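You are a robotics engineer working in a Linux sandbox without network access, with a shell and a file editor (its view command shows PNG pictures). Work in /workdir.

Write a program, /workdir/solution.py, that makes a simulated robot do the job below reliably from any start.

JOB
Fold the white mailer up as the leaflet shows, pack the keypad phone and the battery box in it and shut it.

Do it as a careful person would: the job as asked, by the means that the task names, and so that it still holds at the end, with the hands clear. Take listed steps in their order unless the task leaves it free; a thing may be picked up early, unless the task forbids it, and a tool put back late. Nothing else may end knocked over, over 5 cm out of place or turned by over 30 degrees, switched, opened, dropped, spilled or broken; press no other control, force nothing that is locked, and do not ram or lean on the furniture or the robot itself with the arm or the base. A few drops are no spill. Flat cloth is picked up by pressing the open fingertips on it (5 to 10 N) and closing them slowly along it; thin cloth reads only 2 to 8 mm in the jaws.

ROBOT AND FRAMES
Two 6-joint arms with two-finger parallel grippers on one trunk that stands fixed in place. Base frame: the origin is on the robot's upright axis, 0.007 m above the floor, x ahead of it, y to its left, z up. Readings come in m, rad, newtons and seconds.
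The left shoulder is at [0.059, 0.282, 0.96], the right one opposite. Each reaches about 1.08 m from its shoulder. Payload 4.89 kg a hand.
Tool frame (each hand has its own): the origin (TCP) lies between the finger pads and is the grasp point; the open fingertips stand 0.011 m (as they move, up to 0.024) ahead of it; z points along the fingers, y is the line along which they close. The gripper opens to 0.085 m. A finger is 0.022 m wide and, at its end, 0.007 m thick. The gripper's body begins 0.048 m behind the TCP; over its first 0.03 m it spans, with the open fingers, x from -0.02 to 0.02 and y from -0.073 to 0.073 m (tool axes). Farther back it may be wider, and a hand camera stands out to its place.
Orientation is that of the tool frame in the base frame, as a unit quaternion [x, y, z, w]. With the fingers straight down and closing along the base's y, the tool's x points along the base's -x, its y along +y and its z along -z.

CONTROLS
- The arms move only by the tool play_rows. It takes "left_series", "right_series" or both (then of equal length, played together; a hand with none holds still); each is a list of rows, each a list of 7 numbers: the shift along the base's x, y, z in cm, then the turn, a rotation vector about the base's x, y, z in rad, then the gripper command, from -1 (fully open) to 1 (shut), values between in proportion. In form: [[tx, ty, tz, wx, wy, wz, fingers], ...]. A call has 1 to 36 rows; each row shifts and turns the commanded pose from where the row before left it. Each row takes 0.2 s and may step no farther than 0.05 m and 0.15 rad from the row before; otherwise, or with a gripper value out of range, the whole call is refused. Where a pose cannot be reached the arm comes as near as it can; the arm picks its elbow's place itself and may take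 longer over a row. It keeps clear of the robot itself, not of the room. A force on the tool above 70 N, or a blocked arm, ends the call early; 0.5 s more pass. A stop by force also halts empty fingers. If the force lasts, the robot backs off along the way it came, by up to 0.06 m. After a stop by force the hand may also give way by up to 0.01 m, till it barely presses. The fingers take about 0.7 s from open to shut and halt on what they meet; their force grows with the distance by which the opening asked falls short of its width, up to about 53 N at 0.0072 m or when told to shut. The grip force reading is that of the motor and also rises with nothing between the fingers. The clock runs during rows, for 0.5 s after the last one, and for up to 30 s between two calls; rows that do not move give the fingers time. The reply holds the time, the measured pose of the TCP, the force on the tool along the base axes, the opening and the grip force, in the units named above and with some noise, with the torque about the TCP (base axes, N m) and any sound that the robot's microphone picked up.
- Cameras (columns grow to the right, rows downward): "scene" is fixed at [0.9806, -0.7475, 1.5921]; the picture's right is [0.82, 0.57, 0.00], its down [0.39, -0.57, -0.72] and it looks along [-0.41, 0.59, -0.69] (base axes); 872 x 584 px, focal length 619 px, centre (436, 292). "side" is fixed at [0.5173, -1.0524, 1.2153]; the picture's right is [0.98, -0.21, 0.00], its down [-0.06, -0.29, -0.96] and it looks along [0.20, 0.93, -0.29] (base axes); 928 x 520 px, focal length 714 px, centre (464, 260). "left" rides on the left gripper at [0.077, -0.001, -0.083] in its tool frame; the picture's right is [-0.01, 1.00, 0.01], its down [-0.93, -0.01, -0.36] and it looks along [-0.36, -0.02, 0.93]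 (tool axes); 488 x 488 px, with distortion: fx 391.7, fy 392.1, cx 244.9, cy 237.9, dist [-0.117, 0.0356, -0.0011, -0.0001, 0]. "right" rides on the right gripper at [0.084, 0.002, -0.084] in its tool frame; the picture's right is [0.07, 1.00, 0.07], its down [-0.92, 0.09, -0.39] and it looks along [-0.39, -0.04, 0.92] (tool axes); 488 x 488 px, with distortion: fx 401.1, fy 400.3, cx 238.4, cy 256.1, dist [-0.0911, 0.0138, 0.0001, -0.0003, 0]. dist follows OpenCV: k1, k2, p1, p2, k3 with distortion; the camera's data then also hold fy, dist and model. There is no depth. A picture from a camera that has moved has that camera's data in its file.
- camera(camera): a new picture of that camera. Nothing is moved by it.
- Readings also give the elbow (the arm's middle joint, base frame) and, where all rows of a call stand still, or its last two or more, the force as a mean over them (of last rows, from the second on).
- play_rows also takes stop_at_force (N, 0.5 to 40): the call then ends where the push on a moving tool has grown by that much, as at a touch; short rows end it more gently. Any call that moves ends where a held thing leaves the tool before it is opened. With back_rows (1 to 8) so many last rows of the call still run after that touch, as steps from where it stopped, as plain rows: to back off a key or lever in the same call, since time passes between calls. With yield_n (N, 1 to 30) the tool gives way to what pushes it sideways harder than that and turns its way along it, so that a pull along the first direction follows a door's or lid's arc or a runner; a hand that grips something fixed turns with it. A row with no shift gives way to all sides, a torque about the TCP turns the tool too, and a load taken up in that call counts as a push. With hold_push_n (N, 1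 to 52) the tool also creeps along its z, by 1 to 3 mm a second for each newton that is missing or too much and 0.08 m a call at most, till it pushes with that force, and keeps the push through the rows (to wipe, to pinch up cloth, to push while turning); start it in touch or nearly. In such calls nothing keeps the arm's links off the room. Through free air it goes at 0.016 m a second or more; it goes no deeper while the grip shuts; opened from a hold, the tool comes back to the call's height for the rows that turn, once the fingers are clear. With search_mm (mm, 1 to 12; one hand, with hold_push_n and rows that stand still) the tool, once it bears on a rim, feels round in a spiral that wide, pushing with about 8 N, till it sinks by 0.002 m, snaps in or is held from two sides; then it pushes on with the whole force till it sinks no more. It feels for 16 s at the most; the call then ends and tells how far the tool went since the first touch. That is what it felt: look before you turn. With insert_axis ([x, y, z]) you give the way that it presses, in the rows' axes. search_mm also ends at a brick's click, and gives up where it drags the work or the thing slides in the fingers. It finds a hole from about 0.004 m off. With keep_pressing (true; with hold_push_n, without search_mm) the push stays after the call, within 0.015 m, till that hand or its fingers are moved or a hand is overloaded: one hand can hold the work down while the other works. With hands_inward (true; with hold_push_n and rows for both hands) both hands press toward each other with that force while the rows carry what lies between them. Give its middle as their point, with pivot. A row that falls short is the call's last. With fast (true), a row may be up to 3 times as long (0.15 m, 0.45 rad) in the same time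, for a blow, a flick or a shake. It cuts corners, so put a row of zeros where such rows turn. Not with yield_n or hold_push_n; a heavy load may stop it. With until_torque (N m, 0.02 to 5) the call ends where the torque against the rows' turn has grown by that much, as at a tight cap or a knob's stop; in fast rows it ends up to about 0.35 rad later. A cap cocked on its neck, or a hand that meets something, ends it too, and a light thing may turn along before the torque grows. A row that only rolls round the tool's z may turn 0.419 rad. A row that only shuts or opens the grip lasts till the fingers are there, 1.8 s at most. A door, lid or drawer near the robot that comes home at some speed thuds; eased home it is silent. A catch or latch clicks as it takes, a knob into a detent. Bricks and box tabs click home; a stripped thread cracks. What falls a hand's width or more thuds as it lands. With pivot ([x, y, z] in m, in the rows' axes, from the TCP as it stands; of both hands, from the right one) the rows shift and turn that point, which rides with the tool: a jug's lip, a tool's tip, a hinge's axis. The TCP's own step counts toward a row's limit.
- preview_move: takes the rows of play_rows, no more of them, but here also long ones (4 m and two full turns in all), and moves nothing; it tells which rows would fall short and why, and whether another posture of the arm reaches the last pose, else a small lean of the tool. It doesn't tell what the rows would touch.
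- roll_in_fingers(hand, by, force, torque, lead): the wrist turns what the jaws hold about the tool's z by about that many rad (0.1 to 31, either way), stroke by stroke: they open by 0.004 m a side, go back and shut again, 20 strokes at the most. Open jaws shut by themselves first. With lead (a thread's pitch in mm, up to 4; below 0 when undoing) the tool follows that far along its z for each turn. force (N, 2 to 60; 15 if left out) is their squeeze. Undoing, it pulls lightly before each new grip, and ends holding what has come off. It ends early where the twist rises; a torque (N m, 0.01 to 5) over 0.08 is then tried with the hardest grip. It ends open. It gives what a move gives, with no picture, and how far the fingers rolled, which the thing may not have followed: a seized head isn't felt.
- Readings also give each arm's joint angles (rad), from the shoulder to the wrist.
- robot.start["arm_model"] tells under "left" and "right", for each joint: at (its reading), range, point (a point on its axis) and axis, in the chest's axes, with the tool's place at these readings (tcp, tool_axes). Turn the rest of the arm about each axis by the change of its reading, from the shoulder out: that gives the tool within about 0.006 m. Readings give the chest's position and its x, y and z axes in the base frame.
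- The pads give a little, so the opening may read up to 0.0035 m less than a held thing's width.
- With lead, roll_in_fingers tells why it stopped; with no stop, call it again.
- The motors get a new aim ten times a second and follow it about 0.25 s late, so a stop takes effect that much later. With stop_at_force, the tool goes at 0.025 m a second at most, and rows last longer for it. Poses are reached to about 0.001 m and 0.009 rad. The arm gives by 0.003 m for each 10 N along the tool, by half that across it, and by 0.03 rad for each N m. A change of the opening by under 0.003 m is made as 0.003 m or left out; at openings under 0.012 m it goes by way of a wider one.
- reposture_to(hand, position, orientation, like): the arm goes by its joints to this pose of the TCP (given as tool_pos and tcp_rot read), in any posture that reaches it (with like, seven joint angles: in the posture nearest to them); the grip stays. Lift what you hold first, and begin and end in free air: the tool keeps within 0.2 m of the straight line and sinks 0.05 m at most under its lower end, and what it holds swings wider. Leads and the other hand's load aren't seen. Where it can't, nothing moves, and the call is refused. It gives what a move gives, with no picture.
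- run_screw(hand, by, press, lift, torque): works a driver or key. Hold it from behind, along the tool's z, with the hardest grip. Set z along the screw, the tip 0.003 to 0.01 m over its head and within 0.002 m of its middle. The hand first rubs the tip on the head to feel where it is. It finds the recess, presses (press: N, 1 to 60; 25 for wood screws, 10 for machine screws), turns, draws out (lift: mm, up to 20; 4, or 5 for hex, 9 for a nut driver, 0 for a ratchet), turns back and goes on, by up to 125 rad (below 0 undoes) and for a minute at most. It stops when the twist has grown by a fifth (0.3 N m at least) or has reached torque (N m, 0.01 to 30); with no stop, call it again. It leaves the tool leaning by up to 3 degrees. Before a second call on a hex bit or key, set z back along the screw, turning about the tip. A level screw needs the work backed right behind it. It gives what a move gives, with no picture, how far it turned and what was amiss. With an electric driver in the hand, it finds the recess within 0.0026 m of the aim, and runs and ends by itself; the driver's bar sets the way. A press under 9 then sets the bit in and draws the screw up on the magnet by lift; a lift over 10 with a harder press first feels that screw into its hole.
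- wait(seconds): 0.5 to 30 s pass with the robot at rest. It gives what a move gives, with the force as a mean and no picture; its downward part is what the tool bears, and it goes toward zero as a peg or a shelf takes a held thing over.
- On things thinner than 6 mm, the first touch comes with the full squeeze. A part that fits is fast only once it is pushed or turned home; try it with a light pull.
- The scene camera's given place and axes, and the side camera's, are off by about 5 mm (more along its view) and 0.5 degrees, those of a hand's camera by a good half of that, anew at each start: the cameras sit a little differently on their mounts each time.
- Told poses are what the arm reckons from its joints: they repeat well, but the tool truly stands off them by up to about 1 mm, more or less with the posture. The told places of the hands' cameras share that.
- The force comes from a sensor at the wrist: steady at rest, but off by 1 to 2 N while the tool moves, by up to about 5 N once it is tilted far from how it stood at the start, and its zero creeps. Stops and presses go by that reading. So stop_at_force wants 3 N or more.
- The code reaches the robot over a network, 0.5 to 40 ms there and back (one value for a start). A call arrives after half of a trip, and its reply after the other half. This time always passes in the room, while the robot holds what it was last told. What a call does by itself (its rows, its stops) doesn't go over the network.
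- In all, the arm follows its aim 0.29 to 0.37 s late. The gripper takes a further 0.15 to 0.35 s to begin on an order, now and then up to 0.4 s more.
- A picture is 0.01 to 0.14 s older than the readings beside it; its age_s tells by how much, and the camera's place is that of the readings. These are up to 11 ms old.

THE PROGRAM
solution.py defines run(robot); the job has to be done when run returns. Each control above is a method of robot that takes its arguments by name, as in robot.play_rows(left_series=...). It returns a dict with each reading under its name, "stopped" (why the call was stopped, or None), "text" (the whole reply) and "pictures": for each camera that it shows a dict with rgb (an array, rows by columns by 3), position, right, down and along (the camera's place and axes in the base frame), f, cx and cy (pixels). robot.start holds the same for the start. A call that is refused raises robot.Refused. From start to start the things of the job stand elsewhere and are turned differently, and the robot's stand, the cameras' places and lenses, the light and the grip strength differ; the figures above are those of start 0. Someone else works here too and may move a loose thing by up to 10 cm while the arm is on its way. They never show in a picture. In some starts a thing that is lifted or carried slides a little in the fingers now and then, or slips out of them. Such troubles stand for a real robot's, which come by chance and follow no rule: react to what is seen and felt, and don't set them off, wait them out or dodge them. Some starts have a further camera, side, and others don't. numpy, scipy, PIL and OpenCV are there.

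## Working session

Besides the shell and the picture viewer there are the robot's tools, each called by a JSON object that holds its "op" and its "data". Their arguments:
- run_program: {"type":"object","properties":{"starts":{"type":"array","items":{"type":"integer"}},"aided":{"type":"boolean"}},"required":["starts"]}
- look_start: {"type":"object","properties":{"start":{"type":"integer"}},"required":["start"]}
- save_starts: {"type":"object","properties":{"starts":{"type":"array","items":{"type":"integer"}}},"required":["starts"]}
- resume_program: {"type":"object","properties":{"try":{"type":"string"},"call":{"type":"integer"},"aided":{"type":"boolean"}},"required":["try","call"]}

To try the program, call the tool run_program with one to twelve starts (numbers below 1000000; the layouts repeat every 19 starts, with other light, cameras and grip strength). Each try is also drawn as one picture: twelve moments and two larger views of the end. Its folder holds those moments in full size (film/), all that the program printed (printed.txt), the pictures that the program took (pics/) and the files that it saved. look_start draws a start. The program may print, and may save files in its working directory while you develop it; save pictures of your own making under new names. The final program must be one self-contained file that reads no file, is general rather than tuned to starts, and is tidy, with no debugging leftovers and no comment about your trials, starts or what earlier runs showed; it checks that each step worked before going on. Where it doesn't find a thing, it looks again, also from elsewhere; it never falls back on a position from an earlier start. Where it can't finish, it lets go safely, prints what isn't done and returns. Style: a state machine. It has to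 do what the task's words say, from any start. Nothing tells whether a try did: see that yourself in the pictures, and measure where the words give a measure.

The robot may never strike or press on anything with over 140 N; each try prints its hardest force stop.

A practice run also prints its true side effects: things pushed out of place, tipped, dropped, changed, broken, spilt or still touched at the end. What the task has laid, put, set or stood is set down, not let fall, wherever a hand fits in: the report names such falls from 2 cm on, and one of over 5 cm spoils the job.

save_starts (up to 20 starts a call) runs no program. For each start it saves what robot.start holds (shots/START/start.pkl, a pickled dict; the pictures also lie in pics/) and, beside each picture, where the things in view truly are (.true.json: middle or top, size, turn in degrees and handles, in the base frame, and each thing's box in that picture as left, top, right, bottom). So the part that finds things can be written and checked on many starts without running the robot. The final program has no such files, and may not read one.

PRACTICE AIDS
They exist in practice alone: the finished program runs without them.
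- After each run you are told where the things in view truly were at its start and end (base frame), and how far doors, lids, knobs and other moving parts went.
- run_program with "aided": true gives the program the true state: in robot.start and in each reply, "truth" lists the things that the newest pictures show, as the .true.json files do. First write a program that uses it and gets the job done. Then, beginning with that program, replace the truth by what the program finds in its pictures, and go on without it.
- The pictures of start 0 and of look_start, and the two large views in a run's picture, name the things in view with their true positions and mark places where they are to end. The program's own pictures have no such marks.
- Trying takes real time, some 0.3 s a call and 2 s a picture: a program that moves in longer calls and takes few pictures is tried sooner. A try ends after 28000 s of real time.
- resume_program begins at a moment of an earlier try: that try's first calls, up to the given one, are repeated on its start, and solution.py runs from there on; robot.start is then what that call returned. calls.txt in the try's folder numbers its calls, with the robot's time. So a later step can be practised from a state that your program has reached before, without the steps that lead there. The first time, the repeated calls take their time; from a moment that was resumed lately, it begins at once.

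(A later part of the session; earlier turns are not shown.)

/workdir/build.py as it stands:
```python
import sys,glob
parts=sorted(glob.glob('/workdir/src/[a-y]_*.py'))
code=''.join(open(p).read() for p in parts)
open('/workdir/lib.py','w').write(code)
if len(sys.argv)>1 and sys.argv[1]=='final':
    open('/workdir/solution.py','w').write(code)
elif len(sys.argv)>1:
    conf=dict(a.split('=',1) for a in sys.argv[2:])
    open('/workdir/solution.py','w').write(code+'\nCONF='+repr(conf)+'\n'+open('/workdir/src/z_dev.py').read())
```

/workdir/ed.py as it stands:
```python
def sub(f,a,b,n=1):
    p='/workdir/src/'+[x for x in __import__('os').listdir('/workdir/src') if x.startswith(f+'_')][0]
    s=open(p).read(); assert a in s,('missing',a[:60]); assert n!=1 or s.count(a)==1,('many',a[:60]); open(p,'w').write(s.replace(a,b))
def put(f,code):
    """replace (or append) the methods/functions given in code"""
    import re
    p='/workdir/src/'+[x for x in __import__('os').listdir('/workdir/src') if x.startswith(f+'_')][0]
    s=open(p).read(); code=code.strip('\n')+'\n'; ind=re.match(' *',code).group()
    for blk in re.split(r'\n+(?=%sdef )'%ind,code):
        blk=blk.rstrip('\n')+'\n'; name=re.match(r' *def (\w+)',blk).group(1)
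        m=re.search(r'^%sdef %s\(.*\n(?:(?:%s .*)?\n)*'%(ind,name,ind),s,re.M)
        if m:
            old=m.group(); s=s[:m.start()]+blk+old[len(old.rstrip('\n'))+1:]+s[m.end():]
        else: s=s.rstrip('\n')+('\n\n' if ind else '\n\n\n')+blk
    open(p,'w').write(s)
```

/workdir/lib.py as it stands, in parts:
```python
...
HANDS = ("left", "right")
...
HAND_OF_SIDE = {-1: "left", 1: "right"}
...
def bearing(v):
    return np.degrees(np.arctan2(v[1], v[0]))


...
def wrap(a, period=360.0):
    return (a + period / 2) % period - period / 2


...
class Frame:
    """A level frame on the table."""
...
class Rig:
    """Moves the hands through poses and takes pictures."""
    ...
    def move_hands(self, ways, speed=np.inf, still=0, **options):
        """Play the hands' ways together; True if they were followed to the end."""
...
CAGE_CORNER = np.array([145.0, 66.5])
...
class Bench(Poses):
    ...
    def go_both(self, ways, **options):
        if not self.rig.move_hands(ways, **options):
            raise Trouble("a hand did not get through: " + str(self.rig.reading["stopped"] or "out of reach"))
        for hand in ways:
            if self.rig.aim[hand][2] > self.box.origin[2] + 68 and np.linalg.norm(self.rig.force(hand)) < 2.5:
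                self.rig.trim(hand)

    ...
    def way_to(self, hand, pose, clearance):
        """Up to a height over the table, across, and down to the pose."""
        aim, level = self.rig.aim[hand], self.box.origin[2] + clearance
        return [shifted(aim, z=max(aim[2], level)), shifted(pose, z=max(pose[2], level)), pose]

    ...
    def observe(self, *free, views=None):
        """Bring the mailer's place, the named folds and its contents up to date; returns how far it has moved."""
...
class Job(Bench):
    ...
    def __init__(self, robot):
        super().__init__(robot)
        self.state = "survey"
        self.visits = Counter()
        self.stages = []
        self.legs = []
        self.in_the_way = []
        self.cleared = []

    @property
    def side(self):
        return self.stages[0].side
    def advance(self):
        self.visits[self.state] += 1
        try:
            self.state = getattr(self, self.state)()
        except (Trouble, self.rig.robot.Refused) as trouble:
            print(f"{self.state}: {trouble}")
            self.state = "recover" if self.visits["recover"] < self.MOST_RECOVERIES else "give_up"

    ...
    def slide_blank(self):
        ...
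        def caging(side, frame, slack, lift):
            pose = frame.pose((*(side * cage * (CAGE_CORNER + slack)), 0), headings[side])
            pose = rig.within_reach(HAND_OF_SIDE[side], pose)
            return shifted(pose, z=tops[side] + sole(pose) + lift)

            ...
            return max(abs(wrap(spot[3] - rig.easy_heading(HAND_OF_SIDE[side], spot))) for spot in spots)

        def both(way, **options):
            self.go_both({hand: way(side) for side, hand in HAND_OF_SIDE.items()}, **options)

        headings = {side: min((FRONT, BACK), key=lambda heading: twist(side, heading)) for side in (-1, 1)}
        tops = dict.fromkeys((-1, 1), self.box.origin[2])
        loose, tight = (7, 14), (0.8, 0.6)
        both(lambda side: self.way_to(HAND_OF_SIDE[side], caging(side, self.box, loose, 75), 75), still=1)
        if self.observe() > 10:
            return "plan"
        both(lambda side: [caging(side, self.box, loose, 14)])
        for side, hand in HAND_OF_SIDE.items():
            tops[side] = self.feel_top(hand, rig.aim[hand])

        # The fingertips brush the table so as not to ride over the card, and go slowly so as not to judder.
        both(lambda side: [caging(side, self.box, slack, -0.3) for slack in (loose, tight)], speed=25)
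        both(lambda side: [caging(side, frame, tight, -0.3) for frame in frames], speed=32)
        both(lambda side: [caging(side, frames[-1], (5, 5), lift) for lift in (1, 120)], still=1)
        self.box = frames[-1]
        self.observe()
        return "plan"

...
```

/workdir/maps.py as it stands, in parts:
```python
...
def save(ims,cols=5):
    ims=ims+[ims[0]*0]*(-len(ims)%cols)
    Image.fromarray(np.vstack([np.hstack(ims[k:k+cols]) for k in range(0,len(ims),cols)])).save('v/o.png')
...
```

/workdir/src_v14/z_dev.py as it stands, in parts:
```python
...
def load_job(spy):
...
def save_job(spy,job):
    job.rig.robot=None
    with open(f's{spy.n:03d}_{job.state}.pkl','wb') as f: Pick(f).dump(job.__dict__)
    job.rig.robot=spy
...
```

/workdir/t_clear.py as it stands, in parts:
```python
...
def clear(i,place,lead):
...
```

```bash
cd /workdir && ls runs/084_start136/film; cat src/z_dev.py; cat sm; cat lg; python3 - <<'E'
from PIL import Image
import glob
d='runs/084_start136/pics/'
fs=['111_scene','110_right','109_left','112_side']
ims=[Image.open(d+f+'.png').convert('RGB') for f in fs]
W=Image.new('RGB',(872+488+488,584+520))
W.paste(ims[0],(0,0));W.paste(ims[1],(872,0));W.paste(ims[2],(872+488,0));W.paste(ims[3],(0,584))
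W.save('v/a.png')
print(sorted(x.split('/')[-1] for x in glob.glob(d+'*.png'))[28:80])
E
```

```text
00_0s.png
01_50s.png
02_87s.png
03_143s.png
04_203s.png
05_267s.png
06_382s.png
07_474s.png
08_537s.png
09_599s.png
10_665s.png
11_788s.png
import sys, pickle, time
np.set_printoptions(suppress=True, precision=1, linewidth=200)
SHORT={'front wall':'F','back wall':'B','lid':'L','tuck flap':'T','left front ear':'lfe','right front ear':'rfe','left back ear':'lbe','right back ear':'rbe','left outer wall':'lo','right outer wall':'ro','left wall top':'lt','right wall top':'rt','left inner wall':'li','right inner wall':'ri','left lid wing':'lw','right lid wing':'rw'}
class Spy:
    def __init__(s,robot):
        s.r=robot; s.start=robot.start; s.Refused=robot.Refused; s.n=0; s.T={}; s.fresh={}; s.take(robot.start); s.frame=None; s.job=None; s.shown={}
    def take(s,r):
        s.fresh={t['name']:t for t in r.get('truth',[])}; s.T.update(s.fresh)
    def __getattr__(s,name):
        def call(**kw):
            r=getattr(s.r,name)(**kw); s.n+=1; s.take(r)
            if name=='camera' and getattr(s.job,'box',None):
                j=s.job; c=kw['camera']
                pickle.dump(dict(camera=c,picture=r['pictures'][c],mount=j.rig.cameras[c].mount.copy(),colours=(j.rig.cameras[c].top,j.rig.cameras[c].card),truth=dict(s.T),box=(*j.box.origin,j.box.yaw),folds=dict(j.folds),state=j.state,aim=dict(j.rig.aim)),open(f'v{s.n:03d}_{c}.pk','wb'))
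            return r
        return call
    def true_frame(s,z=None):
        m=s.T['white mailer']; return Frame(*(1000*np.array(m['centre'][:2])),1000*m['foot_top_z'][0] if z is None else z,m['yaw'])
    def angle(s,k): return s.T['white mailer '+[a for a,b in SHORT.items() if b==k][0]]['now']
    def log(s,rig,hands,tag):
        r=rig.reading; fr=getattr(s.job,'box',None) or s.frame or Frame(0,0,0,0); out=f"#{s.n} t{r['t']:.0f} {tag}"
        f3=lambda v,d=1:','.join(f'{x:.{d}f}' for x in v)
        for h in HANDS:
            F=rig.force(h)@fr.axes
            if h in hands:
                p=rig.pose(h,rig.aim[h][6]); out+=f" {h[0].upper()}({f3((p[:3]-fr.origin)@fr.axes,0)}) e({f3((p-rig.aim[h])[:3]@fr.axes,0)}) F({f3(F,0)})"+(f" w{rig.opening(h):.0f}" if rig.opening(h)>1 else '')+(f" [{rig.aim[h][6]:.1f}>{rig.opening(h):.1f}/{r[h+'_grasp_force']:.1f}]" if tag in('grip_gently','carry','set_down') else '')
            elif np.linalg.norm(F)>4: out+=f" {h[0]}F({f3(F,0)})"
        if 'white mailer' in s.fresh:
            m=s.T['white mailer']; b=f"box({f3((1000*np.array(m['centre'])-fr.origin)@fr.axes,0)} {wrap(m['yaw']-fr.yaw):.0f}/{m['tilt']})"
            if s.shown.get('box')!=b: out+=' '+b
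            s.shown['box']=b
        for k,v in SHORT.items():
            t=s.fresh.get('white mailer '+k)
            if t and abs(t['now']-s.shown.get(v,0))>0.5: out+=f" {v}={t['now']:.0f}"; s.shown[v]=t['now']
        t=s.T.get('leaflet')
        if t:
            lf=Frame(*(1000*np.array(t['centre'][:2])),1000*t['foot_top_z'][0],t['yaw']); k=f"LEAF({f3(lf.origin[:2],0)} {lf.yaw:.0f})"
            if s.shown.get('leaf')!=k: print('>',k,s.n)
            s.shown['leaf']=k; g=lf.to_base([(x,-96+193*u,265*u) for x in range(-210,211,15) for u in np.linspace(0,1,20)])
            for h in hands:
                p=rig.pose(h); R=tool_of(p)[1]
                d=min(np.linalg.norm(g-p[:3]-R.apply(q[:3]),axis=1).min()-q[3] for q in((0,0,0,12),(0,0,-85,60),(80,0,-125,28),(0,0,-150,45),(0,0,-210,42),(0,0,-266,55)))
                if d<110: out+=f' near{d:.0f}'
        extra=[('touch' if 'as much as was asked' in l else l[:160]) for l in r['text'].split('\n') if not l.startswith(('left_','right_','chest','t:','left joints allow','right joints allow','stops so far'))]
        print(out.replace('-0,','0,').replace('-0)','0)'),*extra)
def spy_on():
    move=Rig.move_hands; wait=Rig.wait
    def caller():
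        f=sys._getframe(2)
        while f.f_code.co_name in('move','move_hands','go','go_both','both','press_on'): f=f.f_back
        return f.f_code.co_name
    def move_hands(rig,ways,**kw):
        ok=move(rig,ways,**kw)
        if not globals().get('QUIET'): rig.robot.log(rig,ways,caller())
        return ok
    def wait2(rig,t):
        wait(rig,t); rig.robot.log(rig,(),'wait')
    Rig.move_hands=move_hands; Rig.wait=wait2
    obs=Bench.observe; note=Bench.note_items; fm=follow_mailer; ps=plan_slide; last={}
    def fm2(*a):
        t=time.process_time(); r=fm(*a); last.update(s=r[2],t=time.process_time()-t); return r
    def ps2(*a):
        r=ps(*a); g=r[1][-1][1][-1] if r[1] else a[0]
        print('> plan',a[0].origin,round(wrap(a[0].yaw)),r[0],[('d' if c is None else 'c')+str(len(fr)) for c,fr in r[1]],g.origin[:2].round(),round(wrap(g.yaw))); return r
    globals().update(follow_mailer=fm2,plan_slide=ps2)
    def obs2(job,*free,**kw):
        if 'blind' in CONF and job.state=='recover' and not kw: raise Trouble('blind')
        try: return obs(job,*free,**kw)
        finally:
            spy=job.rig.robot; out=f"> obs sup {last['s']:.2f} {last['t']:.1f}s"
            if 'white mailer' in spy.T:
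                tf=spy.true_frame(); out+=f" err {tf.to_local(job.box.origin)} {wrap(job.box.yaw-tf.yaw):.1f}"
            for k in free:
                if k in job.folds:
                    t=spy.T.get('white mailer '+TN.get(k,''),{}).get('now'); out+=f" {SHORT.get(TN.get(k),k)}={job.folds[k]:.0f}"+('' if t is None else f"/{t:.0f}"+'!!'*bool(abs(t-job.folds[k])>8))
                    if 'trust' in CONF and t is not None and abs(t-job.folds[k])>8: job.folds[k]=t
            print(out,*job.packed)
    def note2(job,views):
        r=note(job,views); out='  items'
        for n in r:
            it=job.items[n]; t=job.rig.robot.T.get({'phone':'keypad phone'}.get(n,n)); out+=f" {n[:5]} {it.frame.origin[:2].round()} {it.length:.0f}x{it.width:.0f}"
            if t: out+=f" err {it.frame.to_local(1000*np.array(t['centre'])).round()} {wrap(it.frame.yaw-t['yaw'],90):.0f}"
        print(out); return r
    oc=Bench.off_centre
    def oc2(job,hand,n):
        r=oc(job,hand,n); u=np.r_[unit(job.rig.aim[hand][3]),0]; t=job.rig.robot.T.get({'phone':'keypad phone'}.get(n,n))
        print(f'> off {n[:5]} {r@u:.0f}',f"true {(1000*np.array(t['centre'])-job.rig.aim[hand][:3])@u:.0f} tilt {t['tilt']}" if t else '',f'lean {job.rig.aim[hand][4:6]@u[:2]:.0f}'); return r
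    Bench.off_centre=oc2; Bench.observe=obs2; Bench.note_items=note2
TN={'front':'front wall','back':'back wall','lid':'lid','flap':'tuck flap'}
for _s,_n in((-1,'left'),(1,'right')):
    for _k,_v in(('front ear','front ear'),('back ear','back ear'),('outer','outer wall'),('top','wall top'),('inner','inner wall'),('wing','lid wing')): TN[_k,_s]=_n+' '+_v
def load_job(spy):
    if 'load' in CONF:
        import glob
        import os
        def get(x):
            t,n=x.split(':'); return Unpick(open(max(glob.glob(f'/workdir/runs/{t}/s{int(n):03d}_*.pkl'),key=os.path.getmtime),'rb')).load(),n
        d,n=min(map(get,CONF['load'].split(',')),key=lambda g:abs(g[0]['rig'].reading['t']-spy.start['t']))
        job=Job.__new__(Job); job.__dict__=d; job.rig.robot=spy; spy.n=int(CONF.get('n',n))
        if abs(job.rig.reading['t']-spy.start['t'])>3:
            job.rig.reading=spy.start
            for h in HANDS: job.rig.resync(h,job.rig.opening(h))
    else: job=Job(spy)
    spy.job=job; return job
class Pick(pickle.Pickler):
    def persistent_id(s,o): return o.__name__ if isinstance(o,type) and o.__name__ in('Rig','Frame','View','Chart','Table','Item','Stage','Camera') else None
class Unpick(pickle.Unpickler):
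    def persistent_load(s,n): return globals()[n]
def save_job(spy,job):
    job.rig.robot=None
    with open(f's{spy.n:03d}_{job.state}.pkl','wb') as f: Pick(f).dump(job.__dict__)
    job.rig.robot=spy
def run(robot):
    sys.stdout=open('log.txt','w',buffering=1); t0=time.time(); print('begin',time.strftime('%X'))
    spy=Spy(robot); spy_on()
    try:
        if 'exp' in CONF:
            exec(open('/workdir/'+CONF['exp']).read(),globals()); experiment(spy)
        else:
            job=load_job(spy)
            if 'state' in CONF: job.state=CONF['state']
            while job.state and job.state!=CONF.get('until'):
                print('==',job.state,spy.n); job.advance(); save_job(spy,job)
    except Exception:
        import traceback; print(' < '.join(f'{f.name}:{f.lineno}' for f in traceback.extract_tb(sys.exc_info()[2])[::-1]),repr(sys.exc_info()[1])[:300])
    print('real',round(time.time()-t0),time.strftime('%X'))
#!/bin/bash
# summary of the last n runs (or named ones)
if [[ "$1" == *_* ]]; then L=$(for x in "$@"; do ls -d /workdir/runs/$x; done); else L=$(ls -d /workdir/runs/*|tail -${1:-1}); fi
for d in $L; do echo; echo "#### $(basename $d)"; grep -v '^#\|^  items\|^== check\|^begin\|^== plan' $d/log.txt | cut -c1-200 | tr '\n' ' ' | sed 's/== /\n/g; s/> obs sup/|/g; s/  */ /g; s/ [0-9.]*s err//g'; done
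#!/bin/bash
for d in $(ls -d /workdir/runs/*|tail -${1:-1}); do echo $d $(cd $d; ls s*.pkl 2>/dev/null| sed 's/.pkl//'); grep -v '^  *[~^]*$' $d/log.txt; done
['125_side.png', '130_left.png', '135_right.png', '137_scene.png', '138_side.png', '141_left.png', '145_right.png', '149_left.png', '150_right.png', '151_scene.png', '152_side.png', '162_left.png', '163_right.png', '164_scene.png', '165_side.png', '171_scene.png', '172_side.png', '176_left.png', '181_right.png', '183_scene.png', '184_side.png', '187_left.png', '190_right.png', '194_left.png', '195_right.png', '196_scene.png', '197_side.png', '208_scene.png', '209_side.png', '213_left.png', '218_right.png', '220_scene.png', '221_side.png', '224_left.png', '227_right.png', '231_left.png', '232_right.png', '233_scene.png', '234_side.png', '245_scene.png', '246_side.png', '250_left.png', '254_right.png', '257_scene.png', '258_side.png', '261_left.png', '264_right.png', '268_left.png', '269_right.png', '270_scene.png', '271_side.png', '281_scene.png']
```

View /workdir/v/a.png

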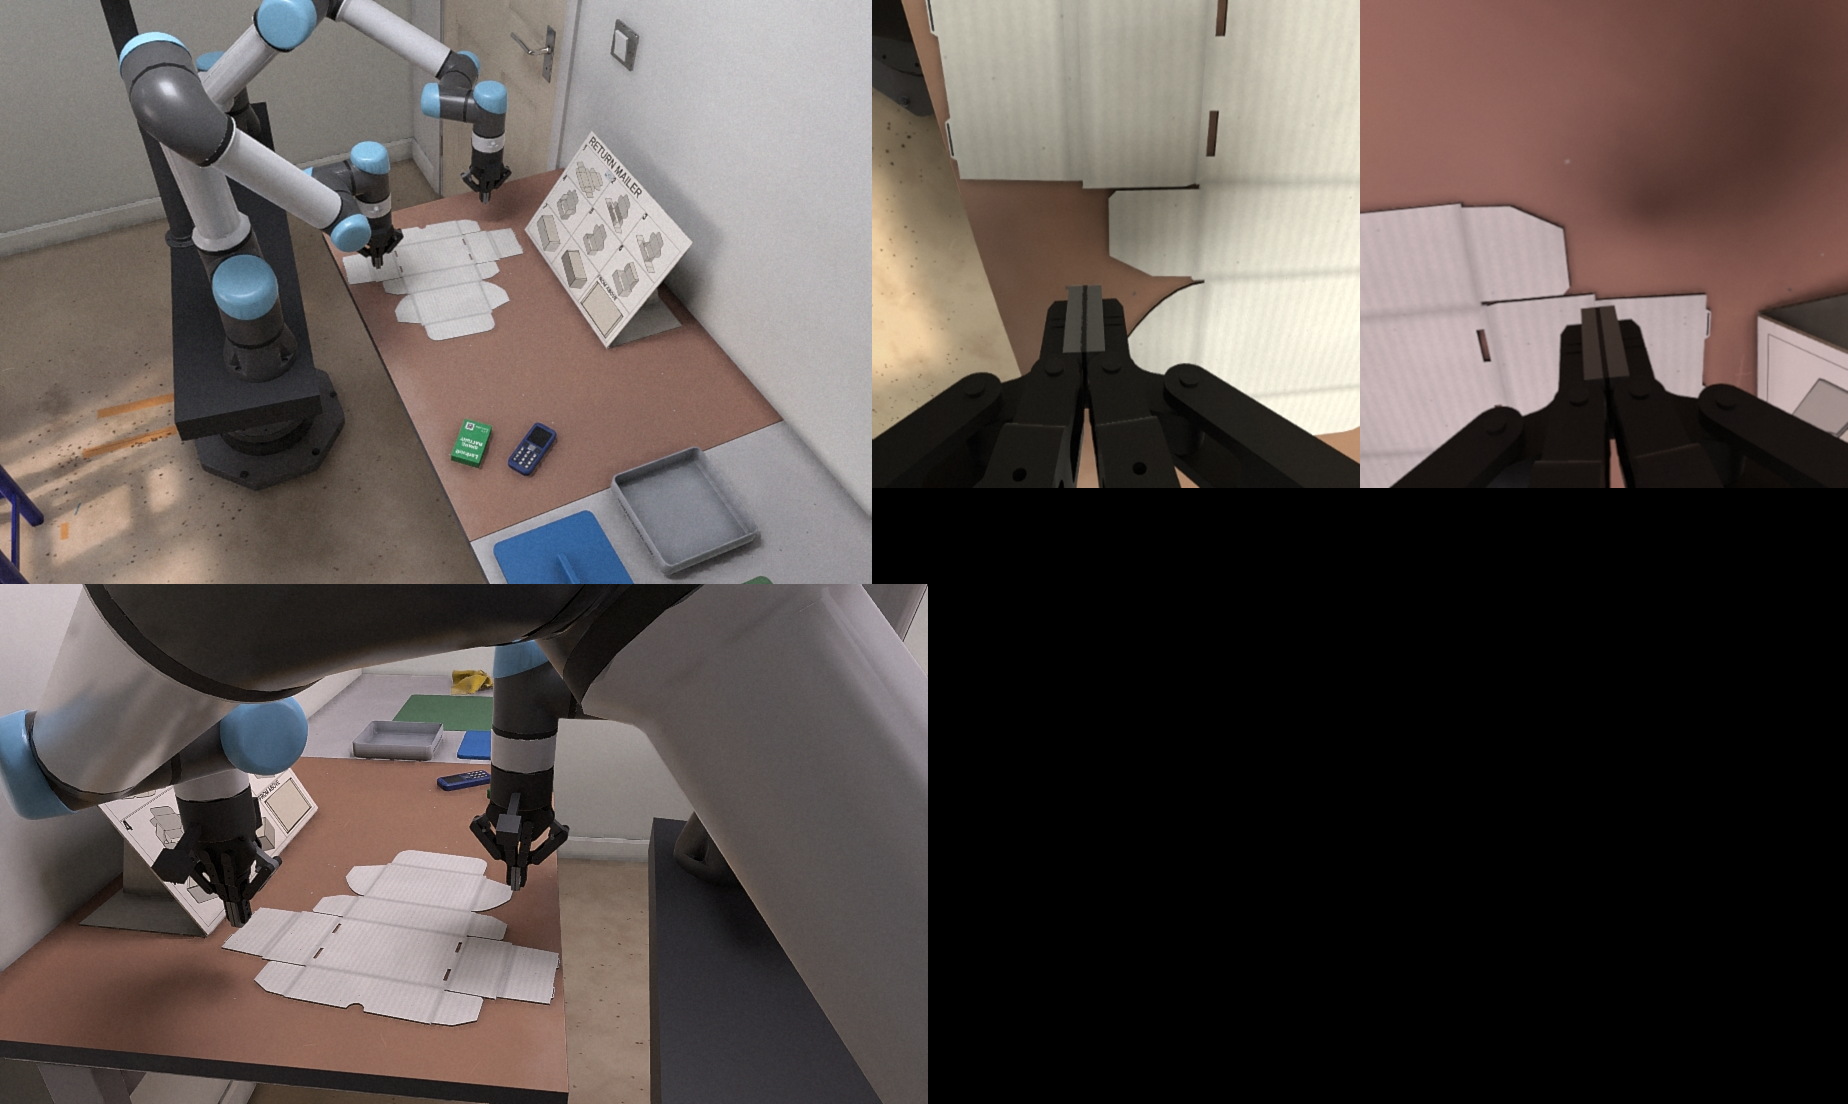

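```bash
cd /workdir && cat > x_slide.py <<'E'
def experiment(spy):
    job=load_job(spy)
    while job.state!='slide_blank':
        print('==',job.state,spy.n); job.advance(); save_job(spy,job)
    for c,fr in job.legs: print('leg',c,[(int(f.origin[0]),int(f.origin[1]),int(wrap(f.yaw))) for f in fr])
    print('==',job.state,spy.n)
    tk=Rig.take
    def take(rig,r):
        tk(rig,r)
        if r['stopped'] and 'limit' in r['stopped']: print(r['text'])
    Rig.take=take
    job.advance(); save_job(spy,job)
E
python3 build.py dev exp=x_slide.py
```

```text
(no output)
```

{"op": "resume_program", "data": {"try": "084_start136", "call": 174, "aided": true}}

```text
start 136: the program ran to its end; ended at 410 s after 0 calls; force stops 3, the hardest at 78 N; side effects: none; picture: runs/085_start136/film.png
truly, at the start (base frame, m): white mailer middle [0.553, -0.416, 0.745], turned 114.0 degrees; keypad phone middle [0.547, -0.746, 0.752], turned -49.0 degrees; white mailer inside top [0.55, -0.418, 0.747], turned 114.0 degrees; battery box middle [0.386, -0.04, 0.753], turned -178.0 degrees; white mailer left lid wing middle [0.443, -0.577, 0.745], turned to 0.0 degrees (shut 90.0, open 0.0); white mailer tuck flap middle [0.33, -0.514, 0.745], turned to -0.0 degrees (shut 90.0, open 0.0); white mailer right inner wall middle [0.478, -0.244, 0.745], turned to 0.0 degrees (shut 90.0, open 0.0); case lid middle [0.522, -1.007, 0.762], turned -83.0 degrees; white mailer right front ear middle [0.583, -0.279, 0.745], turned to -0.0 degrees (shut 90.0, open 0.0); white mailer right wall top middle [0.491, -0.273, 0.745], turned to 0.0 degrees (shut 90.0, open 0.0); white mailer left back ear middle [0.523, -0.553, 0.745], turned to 0.0 degrees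 (shut 90.0, open 0.0); white mailer right outer wall middle [0.504, -0.303, 0.745], turned to -0.0 degrees (shut 90.0, open 0.0); white mailer lid middle [0.402, -0.482, 0.745], turned to -0.0 degrees (shut 90.0, open 0.0); light switch rocker middle [0.945, -0.063, 1.196], turned to 7.0 degrees (shut -7.0, open 7.0); white mailer right back ear middle [0.432, -0.345, 0.745], turned to 0.0 degrees (shut 90.0, open 0.0); white mailer left inner wall middle [0.629, -0.588, 0.745], turned to 0.0 degrees (shut 90.0, open 0.0)
truly, at the end (base frame, m): white mailer middle [0.601, -0.128, 0.745], turned -158.0 degrees; keypad phone middle [0.547, -0.746, 0.752], turned -49.0 degrees; white mailer inside top [0.603, -0.131, 0.747], turned -158.0 degrees; battery box middle [0.435, -0.706, 0.753], turned 147.0 degrees; white mailer right inner wall middle [0.427, -0.199, 0.745], turned to 0.0 degrees (shut 90.0, open 0.0); white mailer right lid wing middle [0.569, -0.32, 0.745], turned to 0.2 degrees (shut 90.0, open 0.0); white mailer right back ear middle [0.527, -0.247, 0.745], turned to -0.0 degrees (shut 90.0, open 0.0); white mailer right wall top middle [0.457, -0.187, 0.745], turned to 0.0 degrees (shut 90.0, open 0.0); white mailer right outer wall middle [0.488, -0.174, 0.745], turned to 0.0 degrees (shut 90.0, open 0.0)
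truly, parts that move: white mailer left lid wing turns from 90 (shut) to 0 (open) degrees: 0 at the start, 0 to 0.2 on the way, 0.2 at the end; white mailer tuck flap turns from 90 (shut) to 0 (open) degrees: -0 at the start, -0 to -0 on the way, 0 at the end; white mailer right inner wall turns from 90 (shut) to 0 (open) degrees: 0 at the start, 0 to 0 on the way, 0 at the end; white mailer right front ear turns from 90 (shut) to 0 (open) degrees: -0 at the start, -0 to 0.1 on the way, 0 at the end; white mailer right wall top turns from 90 (shut) to 0 (open) degrees: 0 at the start, 0 to 0 on the way, 0 at the end; white mailer left back ear turns from 90 (shut) to 0 (open) degrees: 0 at the start, 0 to 0.2 on the way, 0.2 at the end; white mailer right outer wall turns from 90 (shut) to 0 (open) degrees: -0 at the start, -0 to -0 on the way, 0 at the end; white mailer lid turns from 90 (shut) to 0 (open) degrees: -0 at the start, -0 to 0.1 on the way, 0.1 at the end
```

```bash
cd /workdir && ./lg | cut -c1-420 | tail -60
```

```text
/workdir/runs/085_start136
begin 12:31:27
== survey 0
spot_blank:1583 < survey:1588 < advance:1533 < experiment:4 < run:2042 ValueError('max() iterable argument is empty')
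real 0 12:31:27
```

```bash
cd /workdir && sed -i "s/    job=load_job(spy)/    spy.start={**spy.start,'pictures':dict.fromkeys(['left','right','scene','side'])}; job=load_job(spy)/" x_slide.py && python3 build.py dev exp=x_slide.py
```

```text
(no output)
```

{"op": "resume_program", "data": {"try": "084_start136", "call": 174, "aided": true}}

```text
start 136: the program ran to its end; ended at 467 s after 27 calls; force stops 1, the hardest at 80 N; side effects: mailer right back ear is still touched; picture: runs/086_start136/film.png
truly, at the start (base frame, m): white mailer middle [0.553, -0.416, 0.745], turned 114.0 degrees; keypad phone middle [0.547, -0.746, 0.752], turned -49.0 degrees; white mailer inside top [0.55, -0.418, 0.747], turned 114.0 degrees; battery box middle [0.386, -0.04, 0.753], turned -178.0 degrees; white mailer left lid wing middle [0.443, -0.577, 0.745], turned to 0.0 degrees (shut 90.0, open 0.0); white mailer tuck flap middle [0.33, -0.514, 0.745], turned to -0.0 degrees (shut 90.0, open 0.0); white mailer right inner wall middle [0.478, -0.244, 0.745], turned to 0.0 degrees (shut 90.0, open 0.0); case lid middle [0.522, -1.007, 0.762], turned -83.0 degrees; white mailer right front ear middle [0.583, -0.279, 0.745], turned to -0.0 degrees (shut 90.0, open 0.0); white mailer right wall top middle [0.491, -0.273, 0.745], turned to 0.0 degrees (shut 90.0, open 0.0); white mailer left back ear middle [0.523, -0.553, 0.745], turned to 0.0 degrees (shut 90.0, open 0.0); white mailer right outer wall middle [0.504, -0.303, 0.745], turned to -0.0 degrees (shut 90.0, open 0.0); white mailer lid middle [0.402, -0.482, 0.745], turned to -0.0 degrees (shut 90.0, open 0.0); light switch rocker middle [0.945, -0.063, 1.196], turned to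 7.0 degrees (shut -7.0, open 7.0); white mailer right back ear middle [0.432, -0.345, 0.745], turned to 0.0 degrees (shut 90.0, open 0.0); white mailer left inner wall middle [0.629, -0.588, 0.745], turned to 0.0 degrees (shut 90.0, open 0.0)
truly, at the end (base frame, m): white mailer middle [0.607, -0.122, 0.745], turned -160.0 degrees; keypad phone middle [0.547, -0.746, 0.752], turned -49.0 degrees; white mailer inside top [0.608, -0.126, 0.747], turned -160.0 degrees; battery box middle [0.435, -0.706, 0.753], turned 147.0 degrees; white mailer right back ear middle [0.528, -0.238, 0.745], turned to -0.2 degrees (shut 90.0, open 0.0); white mailer left front ear middle [0.685, -0.006, 0.746], turned to 1.3 degrees (shut 90.0, open 0.0); white mailer left wall top middle [0.753, -0.068, 0.745], turned to 0.1 degrees (shut 90.0, open 0.0); white mailer left outer wall middle [0.722, -0.08, 0.745], turned to 0.0 degrees (shut 90.0, open 0.0); white mailer right lid wing middle [0.567, -0.314, 0.745], turned to 0.2 degrees (shut 90.0, open 0.0); white mailer left inner wall middle [0.783, -0.057, 0.745], turned to 0.1 degrees (shut 90.0, open 0.0); white mailer right outer wall middle [0.491, -0.165, 0.745], turned to 0.0 degrees (shut 90.0, open 0.0); white mailer right wall top middle [0.46, -0.176, 0.745], turned to 0.0 degrees (shut 90.0, open 0.0); white mailer right inner wall middle [0.43, -0.187, 0.745], turned to 0.0 degrees (shut 90.0, open 0.0); white mailer back wall middle [0.636, -0.201, 0.745], turned to -0.1 degrees (shut 90.0, open 0.0); white mailer front wall middle [0.578, -0.044, 0.745], turned to -0.0 degrees (shut 90.0, open 0.0); white mailer lid middle [0.664, -0.277, 0.745], turned to 0.1 degrees (shut 90.0, open 0.0)
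truly, parts that move: white mailer left lid wing turns from 90 (shut) to 0 (open) degrees: 0 at the start, 0 to 0 on the way, 0 at the end; white mailer tuck flap turns from 90 (shut) to 0 (open) degrees: -0 at the start, -0 to -0 on the way, -0 at the end; white mailer right inner wall turns from 90 (shut) to 0 (open) degrees: 0 at the start, 0 to 0 on the way, 0 at the end; white mailer right front ear turns from 90 (shut) to 0 (open) degrees: -0 at the start, -0 to -0 on the way, 0 at the end; white mailer right wall top turns from 90 (shut) to 0 (open) degrees: 0 at the start, 0 to 0 on the way, 0 at the end; white mailer left back ear turns from 90 (shut) to 0 (open) degrees: 0 at the start, 0 to 0 on the way, 0 at the end; white mailer right outer wall turns from 90 (shut) to 0 (open) degrees: -0 at the start, -0 to -0 on the way, 0 at the end; white mailer lid turns from 90 (shut) to 0 (open) degrees: -0 at the start, -0 to 0.1 on the way, 0.1 at the end
```

```bash
cd /workdir && ./lg | cut -c1-520 | tail -60
```

```text
/workdir/runs/086_start136 s017_plan s017_slide_blank s027_recover
begin 12:32:22
== survey 0
#3 t413 rest R(342,181,311) e(-1,0,0) F(0,0,0) box(1,5,-4 -0/0)
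#4 t418 look_at L(95,-112,363) e(0,0,0) F(0,-1,1) w85 lfe=1
#6 t422 rest L(28,-598,312) e(0,0,1) F(0,1,0)
#7 t426 look_at R(152,29,363) e(0,0,0) F(1,0,0) w85
#9 t428 rest L(28,-597,312) e(0,0,1) F(0,0,0) R(343,181,310) e(0,0,0) F(0,-1,0)
#12 t434 rest R(345,176,317) e(0,0,0) F(0,-1,0) box(2,2,2 -0/0)
#13 t437 look_at L(133,-417,363) e(0,0,1) F(0,0,0) w85
#15 t440 rest L(24,-600,317) e(0,0,0) F(0,0,0)
#16 t442 look_at R(301,184,362) e(0,0,-1) F(1,0,0) w85
  items batte [ 438. -703.] 92x58 err [-4.  1.] 1 phone [ 549. -744.] 119x48 err [-3. -0.] 0
== plan 17
> plan [ 601.8 -125.3  742.7] -158 () ['c13'] [ 622. -105.] -83
leg [1 1] [(601, -125, -157), (621, -125, -157), (621, -125, -150), (621, -125, -142), (621, -125, -135), (621, -125, -127), (621, -125, -120), (621, -125, -112), (621, -125, -105), (621, -125, -97), (621, -125, -90), (621, -125, -82), (621, -105, -82)]
== slide_blank 17
#18 t456 slide_blank L(-152,-80,75) e(0,0,0) F(0,-1,0) R(152,81,75) e(0,0,0) F(0,0,0)
> obs sup 0.99 1.3s err [-1.9 -2.1] 0.4
#23 t458 slide_blank L(-151,-80,14) e(1,0,0) F(0,0,0) R(152,81,14) e(0,0,0) F(0,-1,1)
#24 t460 feel_top L(-151,-80,1) e(1,1,0) F(0,-1,2) touch
#25 t463 feel_top R(152,81,1) e(0,0,0) F(0,0,1) touch
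#26 t464 slide_blank L(-146,-68,1) e(0,0,0) F(-1,-1,0) R(146,67,1) e(0,0,1) F(2,0,1) box(0,1,2 -0/0)
t: 466.8
left_tool_pos: [0.7191, 0.0042, 0.7699]
left_tcp_rot: [0.505, 0.863, 0.003, 0.009]
left_wrist_force: [-0.4, 0.3, 0.0]
left_torque: [-0.04, -0.03, 0.01]
left_width: 0.0
left_grasp_force: 37.7
left_joint angles: [0.391, 0.906, 0.0, 1.239, 2.162, 1.574, -0.667]
left_elbow: [0.366, 0.286, 1.2221]
right_tool_pos: [0.5072, -0.2541, 0.7708]
right_tcp_rot: [0.503, 0.863, -0.019, -0.034]
right_wrist_force: [-7.1, -1.2, 21.3]
right_torque: [-0.22, -0.06, -0.09]
right_width: 0.0
right_grasp_force: 36.9
right_joint angles: [0.066, 0.403, 0.0, 2.175, 2.499, 1.564, 1.122]
right_elbow: [0.2259, -0.4019, 1.3509]
left joints allow a turn about the tool's z of: [2.269, -3.665]
right joints allow a turn about the tool's z of: [1.92, -4.189]
chest position: [0.0, 0.0002, 0.96]
chest axes: [[1.0, 0.0002, 0.0004], [-0.0002, 1.0, -0.0002], [-0.0004, 0.0002, 1.0]]
stops so far: 4, the hardest at 80 N
stopped in row 11 (right hand): the force on the tool passed its limit at 80 N (the readings are from after the stop); the commanded pose is now the measured one
#27 t467 slide_blank L(-158,-75,3) e(0,0,0) F(0,0,0) R(138,82,4) e(0,0,0) F(7,-2,21) box(-6,-1,2 -2/0) stopped in row 11 (right hand): the force on the tool passed its limit at 80 N (the readings are from after the stop); the commanded pose is now the measured on
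slide_blank: a hand did not get through: stopped in row 11 (right hand): the force on the tool passed its limit at 80 N (the readings are from after the stop); the commanded pose is now the measured one
real 87 12:33:50
```

```bash
cd /workdir; grep -n "^CARD\|CARD =" src/*.py; grep -h "slide_blank L" runs/0[78]*/log.txt | awk '{print}' | grep -v ",75)\|,14)\|,12[0-9])" | cut -c1-150 | tail -50
```

```text
src/b_model.py:6:CARD = 3.0
#57 t116 slide_blank L(-146,-67,-1) e(-1,0,0) F(-3,-2,0) R(147,68,-3) e(1,1,0) F(3,2,3) box(0,-2,-0 -0/0)
#59 t129 slide_blank L(67,-161,-1) e(0,0,0) F(0,-1,-1) R(13,156,-2) e(0,1,0) F(-1,1,0) box(38,-2,-0 75/0)
#60 t131 slide_blank L(70,-166,119) e(0,0,0) F(0,0,0) R(10,162,117) e(1,1,0) F(0,-1,1)
#53 t102 slide_blank L(146,67,0) e(0,0,0) F(0,0,1) R(-146,-66,0) e(0,1,0) F(-1,0,0) box(-1,0,1 -0/0)
#57 t126 slide_blank L(219,-51,0) e(0,0,0) F(0,-1,1) R(125,256,0) e(0,0,1) F(0,0,0) box(171,102,1 -97/0) near83
#71 t145 slide_blank L(-145,67,0) e(0,0,0) F(0,1,2) R(146,-67,0) e(0,0,0) F(0,0,0)
#74 t164 slide_blank L(25,234,0) e(0,0,1) F(0,0,0) R(-148,-36,0) e(0,0,0) F(0,0,0) box(-60,98,1 -98/0) near67
#26 t56 slide_blank L(-146,68,1) e(-1,1,0) F(-3,2,1) R(147,-68,3) e(1,-1,1) F(3,-2,0) box(0,-2,4 -0/0)
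#29 t79 slide_blank L(-74,245,1) e(0,0,0) F(0,0,-1) R(-128,-71,2) e(0,-1,0) F(0,0,0) box(-101,87,4 -75/0) near91
#65 t122 slide_blank L(-152,-82,73) e(0,-1,-2) F(0,0,0) R(152,81,74) e(0,0,-1) F(1,0,1)
#70 t124 slide_blank L(-152,-81,12) e(0,0,-2) F(0,0,0) R(152,81,13) e(0,0,-1) F(1,0,1) near108
#73 t130 slide_blank L(-147,-68,-1) e(-1,-1,1) F(-3,-1,0) R(146,67,-1) e(1,0,0) F(3,2,1) box(0,2,0 -0/0) near105
#75 t139 slide_blank L(-9,-189,-1) e(0,0,1) F(-1,-1,1) R(101,113,-1) e(-1,1,0) F(0,1,1) box(45,-37,0 45/0)
#76 t142 slide_blank L(-8,-196,118) e(0,-1,0) F(-1,0,0) R(102,119,119) e(0,0,0) F(0,0,0)
#59 t112 slide_blank L(-146,67,-2) e(0,0,0) F(0,1,2) R(147,-67,-2) e(1,0,0) F(1,-2,2)
#63 t139 slide_blank L(-150,360,-2) e(0,0,1) F(0,0,0) R(-245,53,-2) e(0,-1,1) F(0,-2,4) box(-198,205,-1 -83/0)
#64 t141 slide_blank L(-147,365,118) e(0,0,0) F(0,0,0) R(-249,49,117) e(0,0,0) F(0,0,0)
#74 t128 slide_blank L(152,-79,13) e(0,1,-1) F(0,0,1) R(-150,81,15) e(2,1,1) F(0,0,0) box(2,0,2 1/0)
#77 t134 slide_blank L(146,-68,0) e(1,-1,1) F(2,-1,1) R(-146,68,0) e(-1,0,1) F(-2,3,2) box(0,1,2 1/0)
#80 t156 slide_blank L(380,61,0) e(0,0,1) F(2,-1,5) R(144,-157,1) e(0,0,1) F(-1,0,1) box(262,-48,2 68/0)
#94 t174 slide_blank L(-146,-67,0) e(0,0,0) F(0,-1,0) R(146,67,1) e(0,0,1) F(0,0,0) box(1,0,2 -1/0)
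#97 t195 slide_blank L(118,-150,0) e(0,-1,0) F(2,-2,4) R(-118,69,0) e(0,1,0) F(0,1,1) box(1,-40,2 112/0)
#26 t55 slide_blank L(-146,67,2) e(0,0,0) F(-1,1,0) R(146,-67,2) e(0,0,0) F(1,-1,1) box(0,0,4 -0/0)
#27 t60 slide_blank L(-75,142,2) e(0,0,0) F(-1,-1,3) R(75,-143,3) e(0,0,1) F(1,0,0) box(0,-1,4 -37/0)
#33 t67 slide_blank L(-152,-81,74) e(0,-1,-1) F(-1,0,0) R(152,80,74) e(0,0,-1) F(0,0,-1) box(3,2,4 -1/0)
#41 t75 slide_blank L(-147,-68,2) e(-1,-1,0) F(-4,-4,3) R(147,67,2) e(1,0,0) F(4,2,1) box(0,1,4 -1/0)
#42 t81 slide_blank L(-162,39,2) e(0,0,0) F(-1,0,0) R(139,-72,2) e(0,0,0) F(2,0,2) box(-11,-17,4 -45/0)
#87 t162 slide_blank L(146,-67,-1) e(0,0,1) F(0,0,0) R(-146,68,-2) e(0,0,0) F(0,0,0) box(0,1,0 1/0)
#90 t180 slide_blank L(360,-130,-1) e(0,0,0) F(0,-1,-1) R(59,-240,-2) e(0,1,0) F(1,0,0) box(209,-185,0 45/0) near71
#104 t199 slide_blank L(-146,-68,-1) e(0,-1,0) F(-1,-1,-1) R(146,68,-2) e(0,1,1) F(2,1,3) box(0,1,0 0/0) near87
#107 t219 slide_blank L(144,-122,-1) e(-1,0,0) F(0,0,-1) R(-63,124,-2) e(0,0,0) F(0,-1,0) box(41,1,0 105/0)
#108 t221 slide_blank L(149,-125,119) e(0,0,0) F(0,0,-1) R(-67,128,118) e(1,1,1) F(0,0,0)
#49 t98 slide_blank L(152,81,76) e(0,1,1) F(0,1,1) R(-152,-80,74) e(0,0,-1) F(0,1,-1)
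#57 t106 slide_blank L(147,67,-1) e(1,0,0) F(1,0,1) R(-146,-68,-1) e(0,-1,0) F(0,-2,3) box(0,-1,1 -0/0)
#60 t123 slide_blank L(174,6,-1) e(0,0,0) F(2,-1,1) R(-61,224,-1) e(0,0,0) F(-4,1,4) box(57,114,1 -67/0) near85
#61 t125 slide_blank L(179,4,119) e(-1,0,0) F(0,0,0) R(-66,226,119) e(0,0,-1) F(0,0,0)
#74 t142 slide_blank L(-145,67,-1) e(0,0,0) F(-1,1,2) R(146,-67,-1) e(0,0,0) F(0,0,0) box(0,0,1 0/0)
#77 t162 slide_blank L(0,252,0) e(0,0,1) F(1,1,0) R(-172,-19,-1) e(-1,0,1) F(-2,-3,4) box(-85,117,1 -98/0) near68
#78 t164 slide_blank L(5,255,119) e(0,-1,0) F(0,0,0) R(-176,-22,119) e(0,1,0) F(-1,0,0)
#26 t52 slide_blank L(-146,67,-1) e(0,0,0) F(-2,2,0) R(147,-68,0) e(1,-1,1) F(3,-1,0) box(0,0,1 1/0)
#28 t62 slide_blank L(-164,210,0) e(0,0,0) F(0,0,1) R(53,-25,0) e(0,1,1) F(1,0,0) box(-55,93,1 -22/0)
#26 t51 slide_blank L(-146,-67,0) e(0,0,0) F(-1,-1,3) R(146,67,-1) e(1,0,0) F(0,1,0) box(0,-1,1 -0/0)
#27 t58 slide_blank L(-86,-40,0) e(0,0,0) F(-1,0,1) R(235,-28,-1) e(-1,-1,0) F(-1,0,2) box(74,-34,1 -22/0)
#26 t54 slide_blank L(146,67,0) e(0,0,0) F(1,1,0) R(-146,-67,0) e(0,0,0) F(-1,-1,0) box(-1,-2,2 0/0)
#30 t78 slide_blank L(179,-53,0) e(0,0,0) F(1,-1,0) R(125,263,0) e(1,0,0) F(-1,2,0) box(151,105,2 -105/0) near102
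#41 t91 slide_blank L(-152,80,15) e(0,-1,1) F(0,0,0) R(151,-80,15) e(-1,1,1) F(0,0,0) box(2,0,2 -0/0)
#44 t96 slide_blank L(-146,67,0) e(0,0,0) F(-1,0,0) R(146,-67,0) e(0,0,0) F(0,0,0) box(0,0,2 -0/0)
#46 t106 slide_blank L(9,141,0) e(0,0,0) F(-1,4,0) R(-3,-179,0) e(0,0,0) F(0,-3,1) box(3,-20,2 -67/0)
#26 t464 slide_blank L(-146,-68,1) e(0,0,0) F(-1,-1,0) R(146,67,1) e(0,0,1) F(2,0,1) box(0,1,2 -0/0)
#27 t467 slide_blank L(-158,-75,3) e(0,0,0) F(0,0,0) R(138,82,4) e(0,0,0) F(7,-2,21) box(-6,-1,2 -2/0) stopped in row 11 (right hand): the force on th
```

```bash
cd /workdir && for d in runs/*; do if [ -f $d/solution.py ]; then v=$(grep -h "for frame in frames\], speed\|for frame in frames\]" $d/solution.py | grep caging | sed 's/.*caging/caging/' | head -1); s=$(cat $d/log.txt $d/printed.txt 2>/dev/null | grep -c "^slide_blank: "); n=$(cat $d/log.txt 2>/dev/null | grep -c "^== slide_blank"); [ "$n$s" != "00" ] && echo "$(basename $d) n=$n trouble=$s $v"; fi; done | awk '{k=$4" "$5" "$6" "$7" "$8" "$9" "$10" "$11" "$12; n[k]+=substr($2,3); if($3!="trouble=0") t[k]=t[k]" "$1":"substr($3,9); if(!(k in f)) f[k]=$1} END{for(k in n) print f[k],k,n[k],t[k]}' | sort
```

```text
016_start15 caging(side, frame, tight, -0.3) for frame in frames], speed=110) 18  047_start3:3 047_start4:2 047_start5:4
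051_start16 caging(side, frame, tight, 0.8) for frame in frames], speed=50) 10 
052_start1 caging(side, frame, tight, -0.3) for frame in frames], speed=32) 91  084_start136:7 086_start136:1
```

```bash
cd /workdir && cat > /tmp/e.py <<'E'
import sys; sys.path.insert(0,'/workdir')
from ed import *
sub('h','''        # The fingertips brush the table so as not to ride over the card, and go slowly so as not to judder.
        both(lambda side: [caging(side, self.box, slack, -0.3) for slack in (loose, tight)], speed=25)
        both(lambda side: [caging(side, frame, tight, -0.3) for frame in frames], speed=32)
        both(lambda side: [caging(side, frames[-1], (5, 5), lift) for lift in (1, 120)], still=1)
        self.box = frames[-1]
        self.observe()
''','''        # The fingertips brush the table so as not to ride over the card; one that has snagged on it goes a little higher.
        skim = {side: 0.6 * self.snags[hand] - 0.3 for side, hand in HAND_OF_SIDE.items()}
        self.go_both(ways(lambda side: [caging(side, self.box, slack, skim[side]) for slack in (loose, tight)]), speed=25)
        if rig.move_hands(ways(lambda side: [caging(side, frame, tight, skim[side]) for frame in frames]), stop_at_force=15):
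            self.snags.clear()
        else:
            self.snags.update(hand for hand in HANDS if f"{hand} hand" in str(rig.reading["stopped"]))
        left, right = (rig.aim[hand][:2] for hand in HANDS)
        self.box = Frame(*(left + right) / 2, self.box.origin[2], bearing(right - left) - bearing(cage * CAGE_CORNER))
        self.go_both(ways(lambda side: [caging(side, self.box, (5, 5), lift) for lift in (1.5, 120)]), still=1)
        self.observe()
''')
sub('h','''        def both(way, **options):
            self.go_both({hand: way(side) for side, hand in HAND_OF_SIDE.items()}, **options)
''','''        def ways(way):
            return {hand: way(side) for side, hand in HAND_OF_SIDE.items()}
''')
sub('h','''        both(lambda side: self.way_to(HAND_OF_SIDE[side], caging(side, self.box, loose, 75), 75), still=1)''','''        self.go_both(ways(lambda side: self.way_to(HAND_OF_SIDE[side], caging(side, self.box, loose, 75), 75)), still=1)''')
sub('h','''        both(lambda side: [caging(side, self.box, loose, 14)])''','''        self.go_both(ways(lambda side: [caging(side, self.box, loose, 14)]))''')
sub('h','''        self.cleared = []

''','''        self.cleared = []
        self.snags = Counter()

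''')
E
python3 /tmp/e.py && cat > x_slide.py <<'E'
def experiment(spy):
    spy.start={**spy.start,'pictures':dict.fromkeys(['left','right','scene','side'])}; job=load_job(spy)
    while job.state not in ('measure',None):
        print('==',job.state,spy.n,dict(job.snags)); job.advance(); save_job(spy,job)
E
python3 build.py dev exp=x_slide.py
```

```text
(no output)
```

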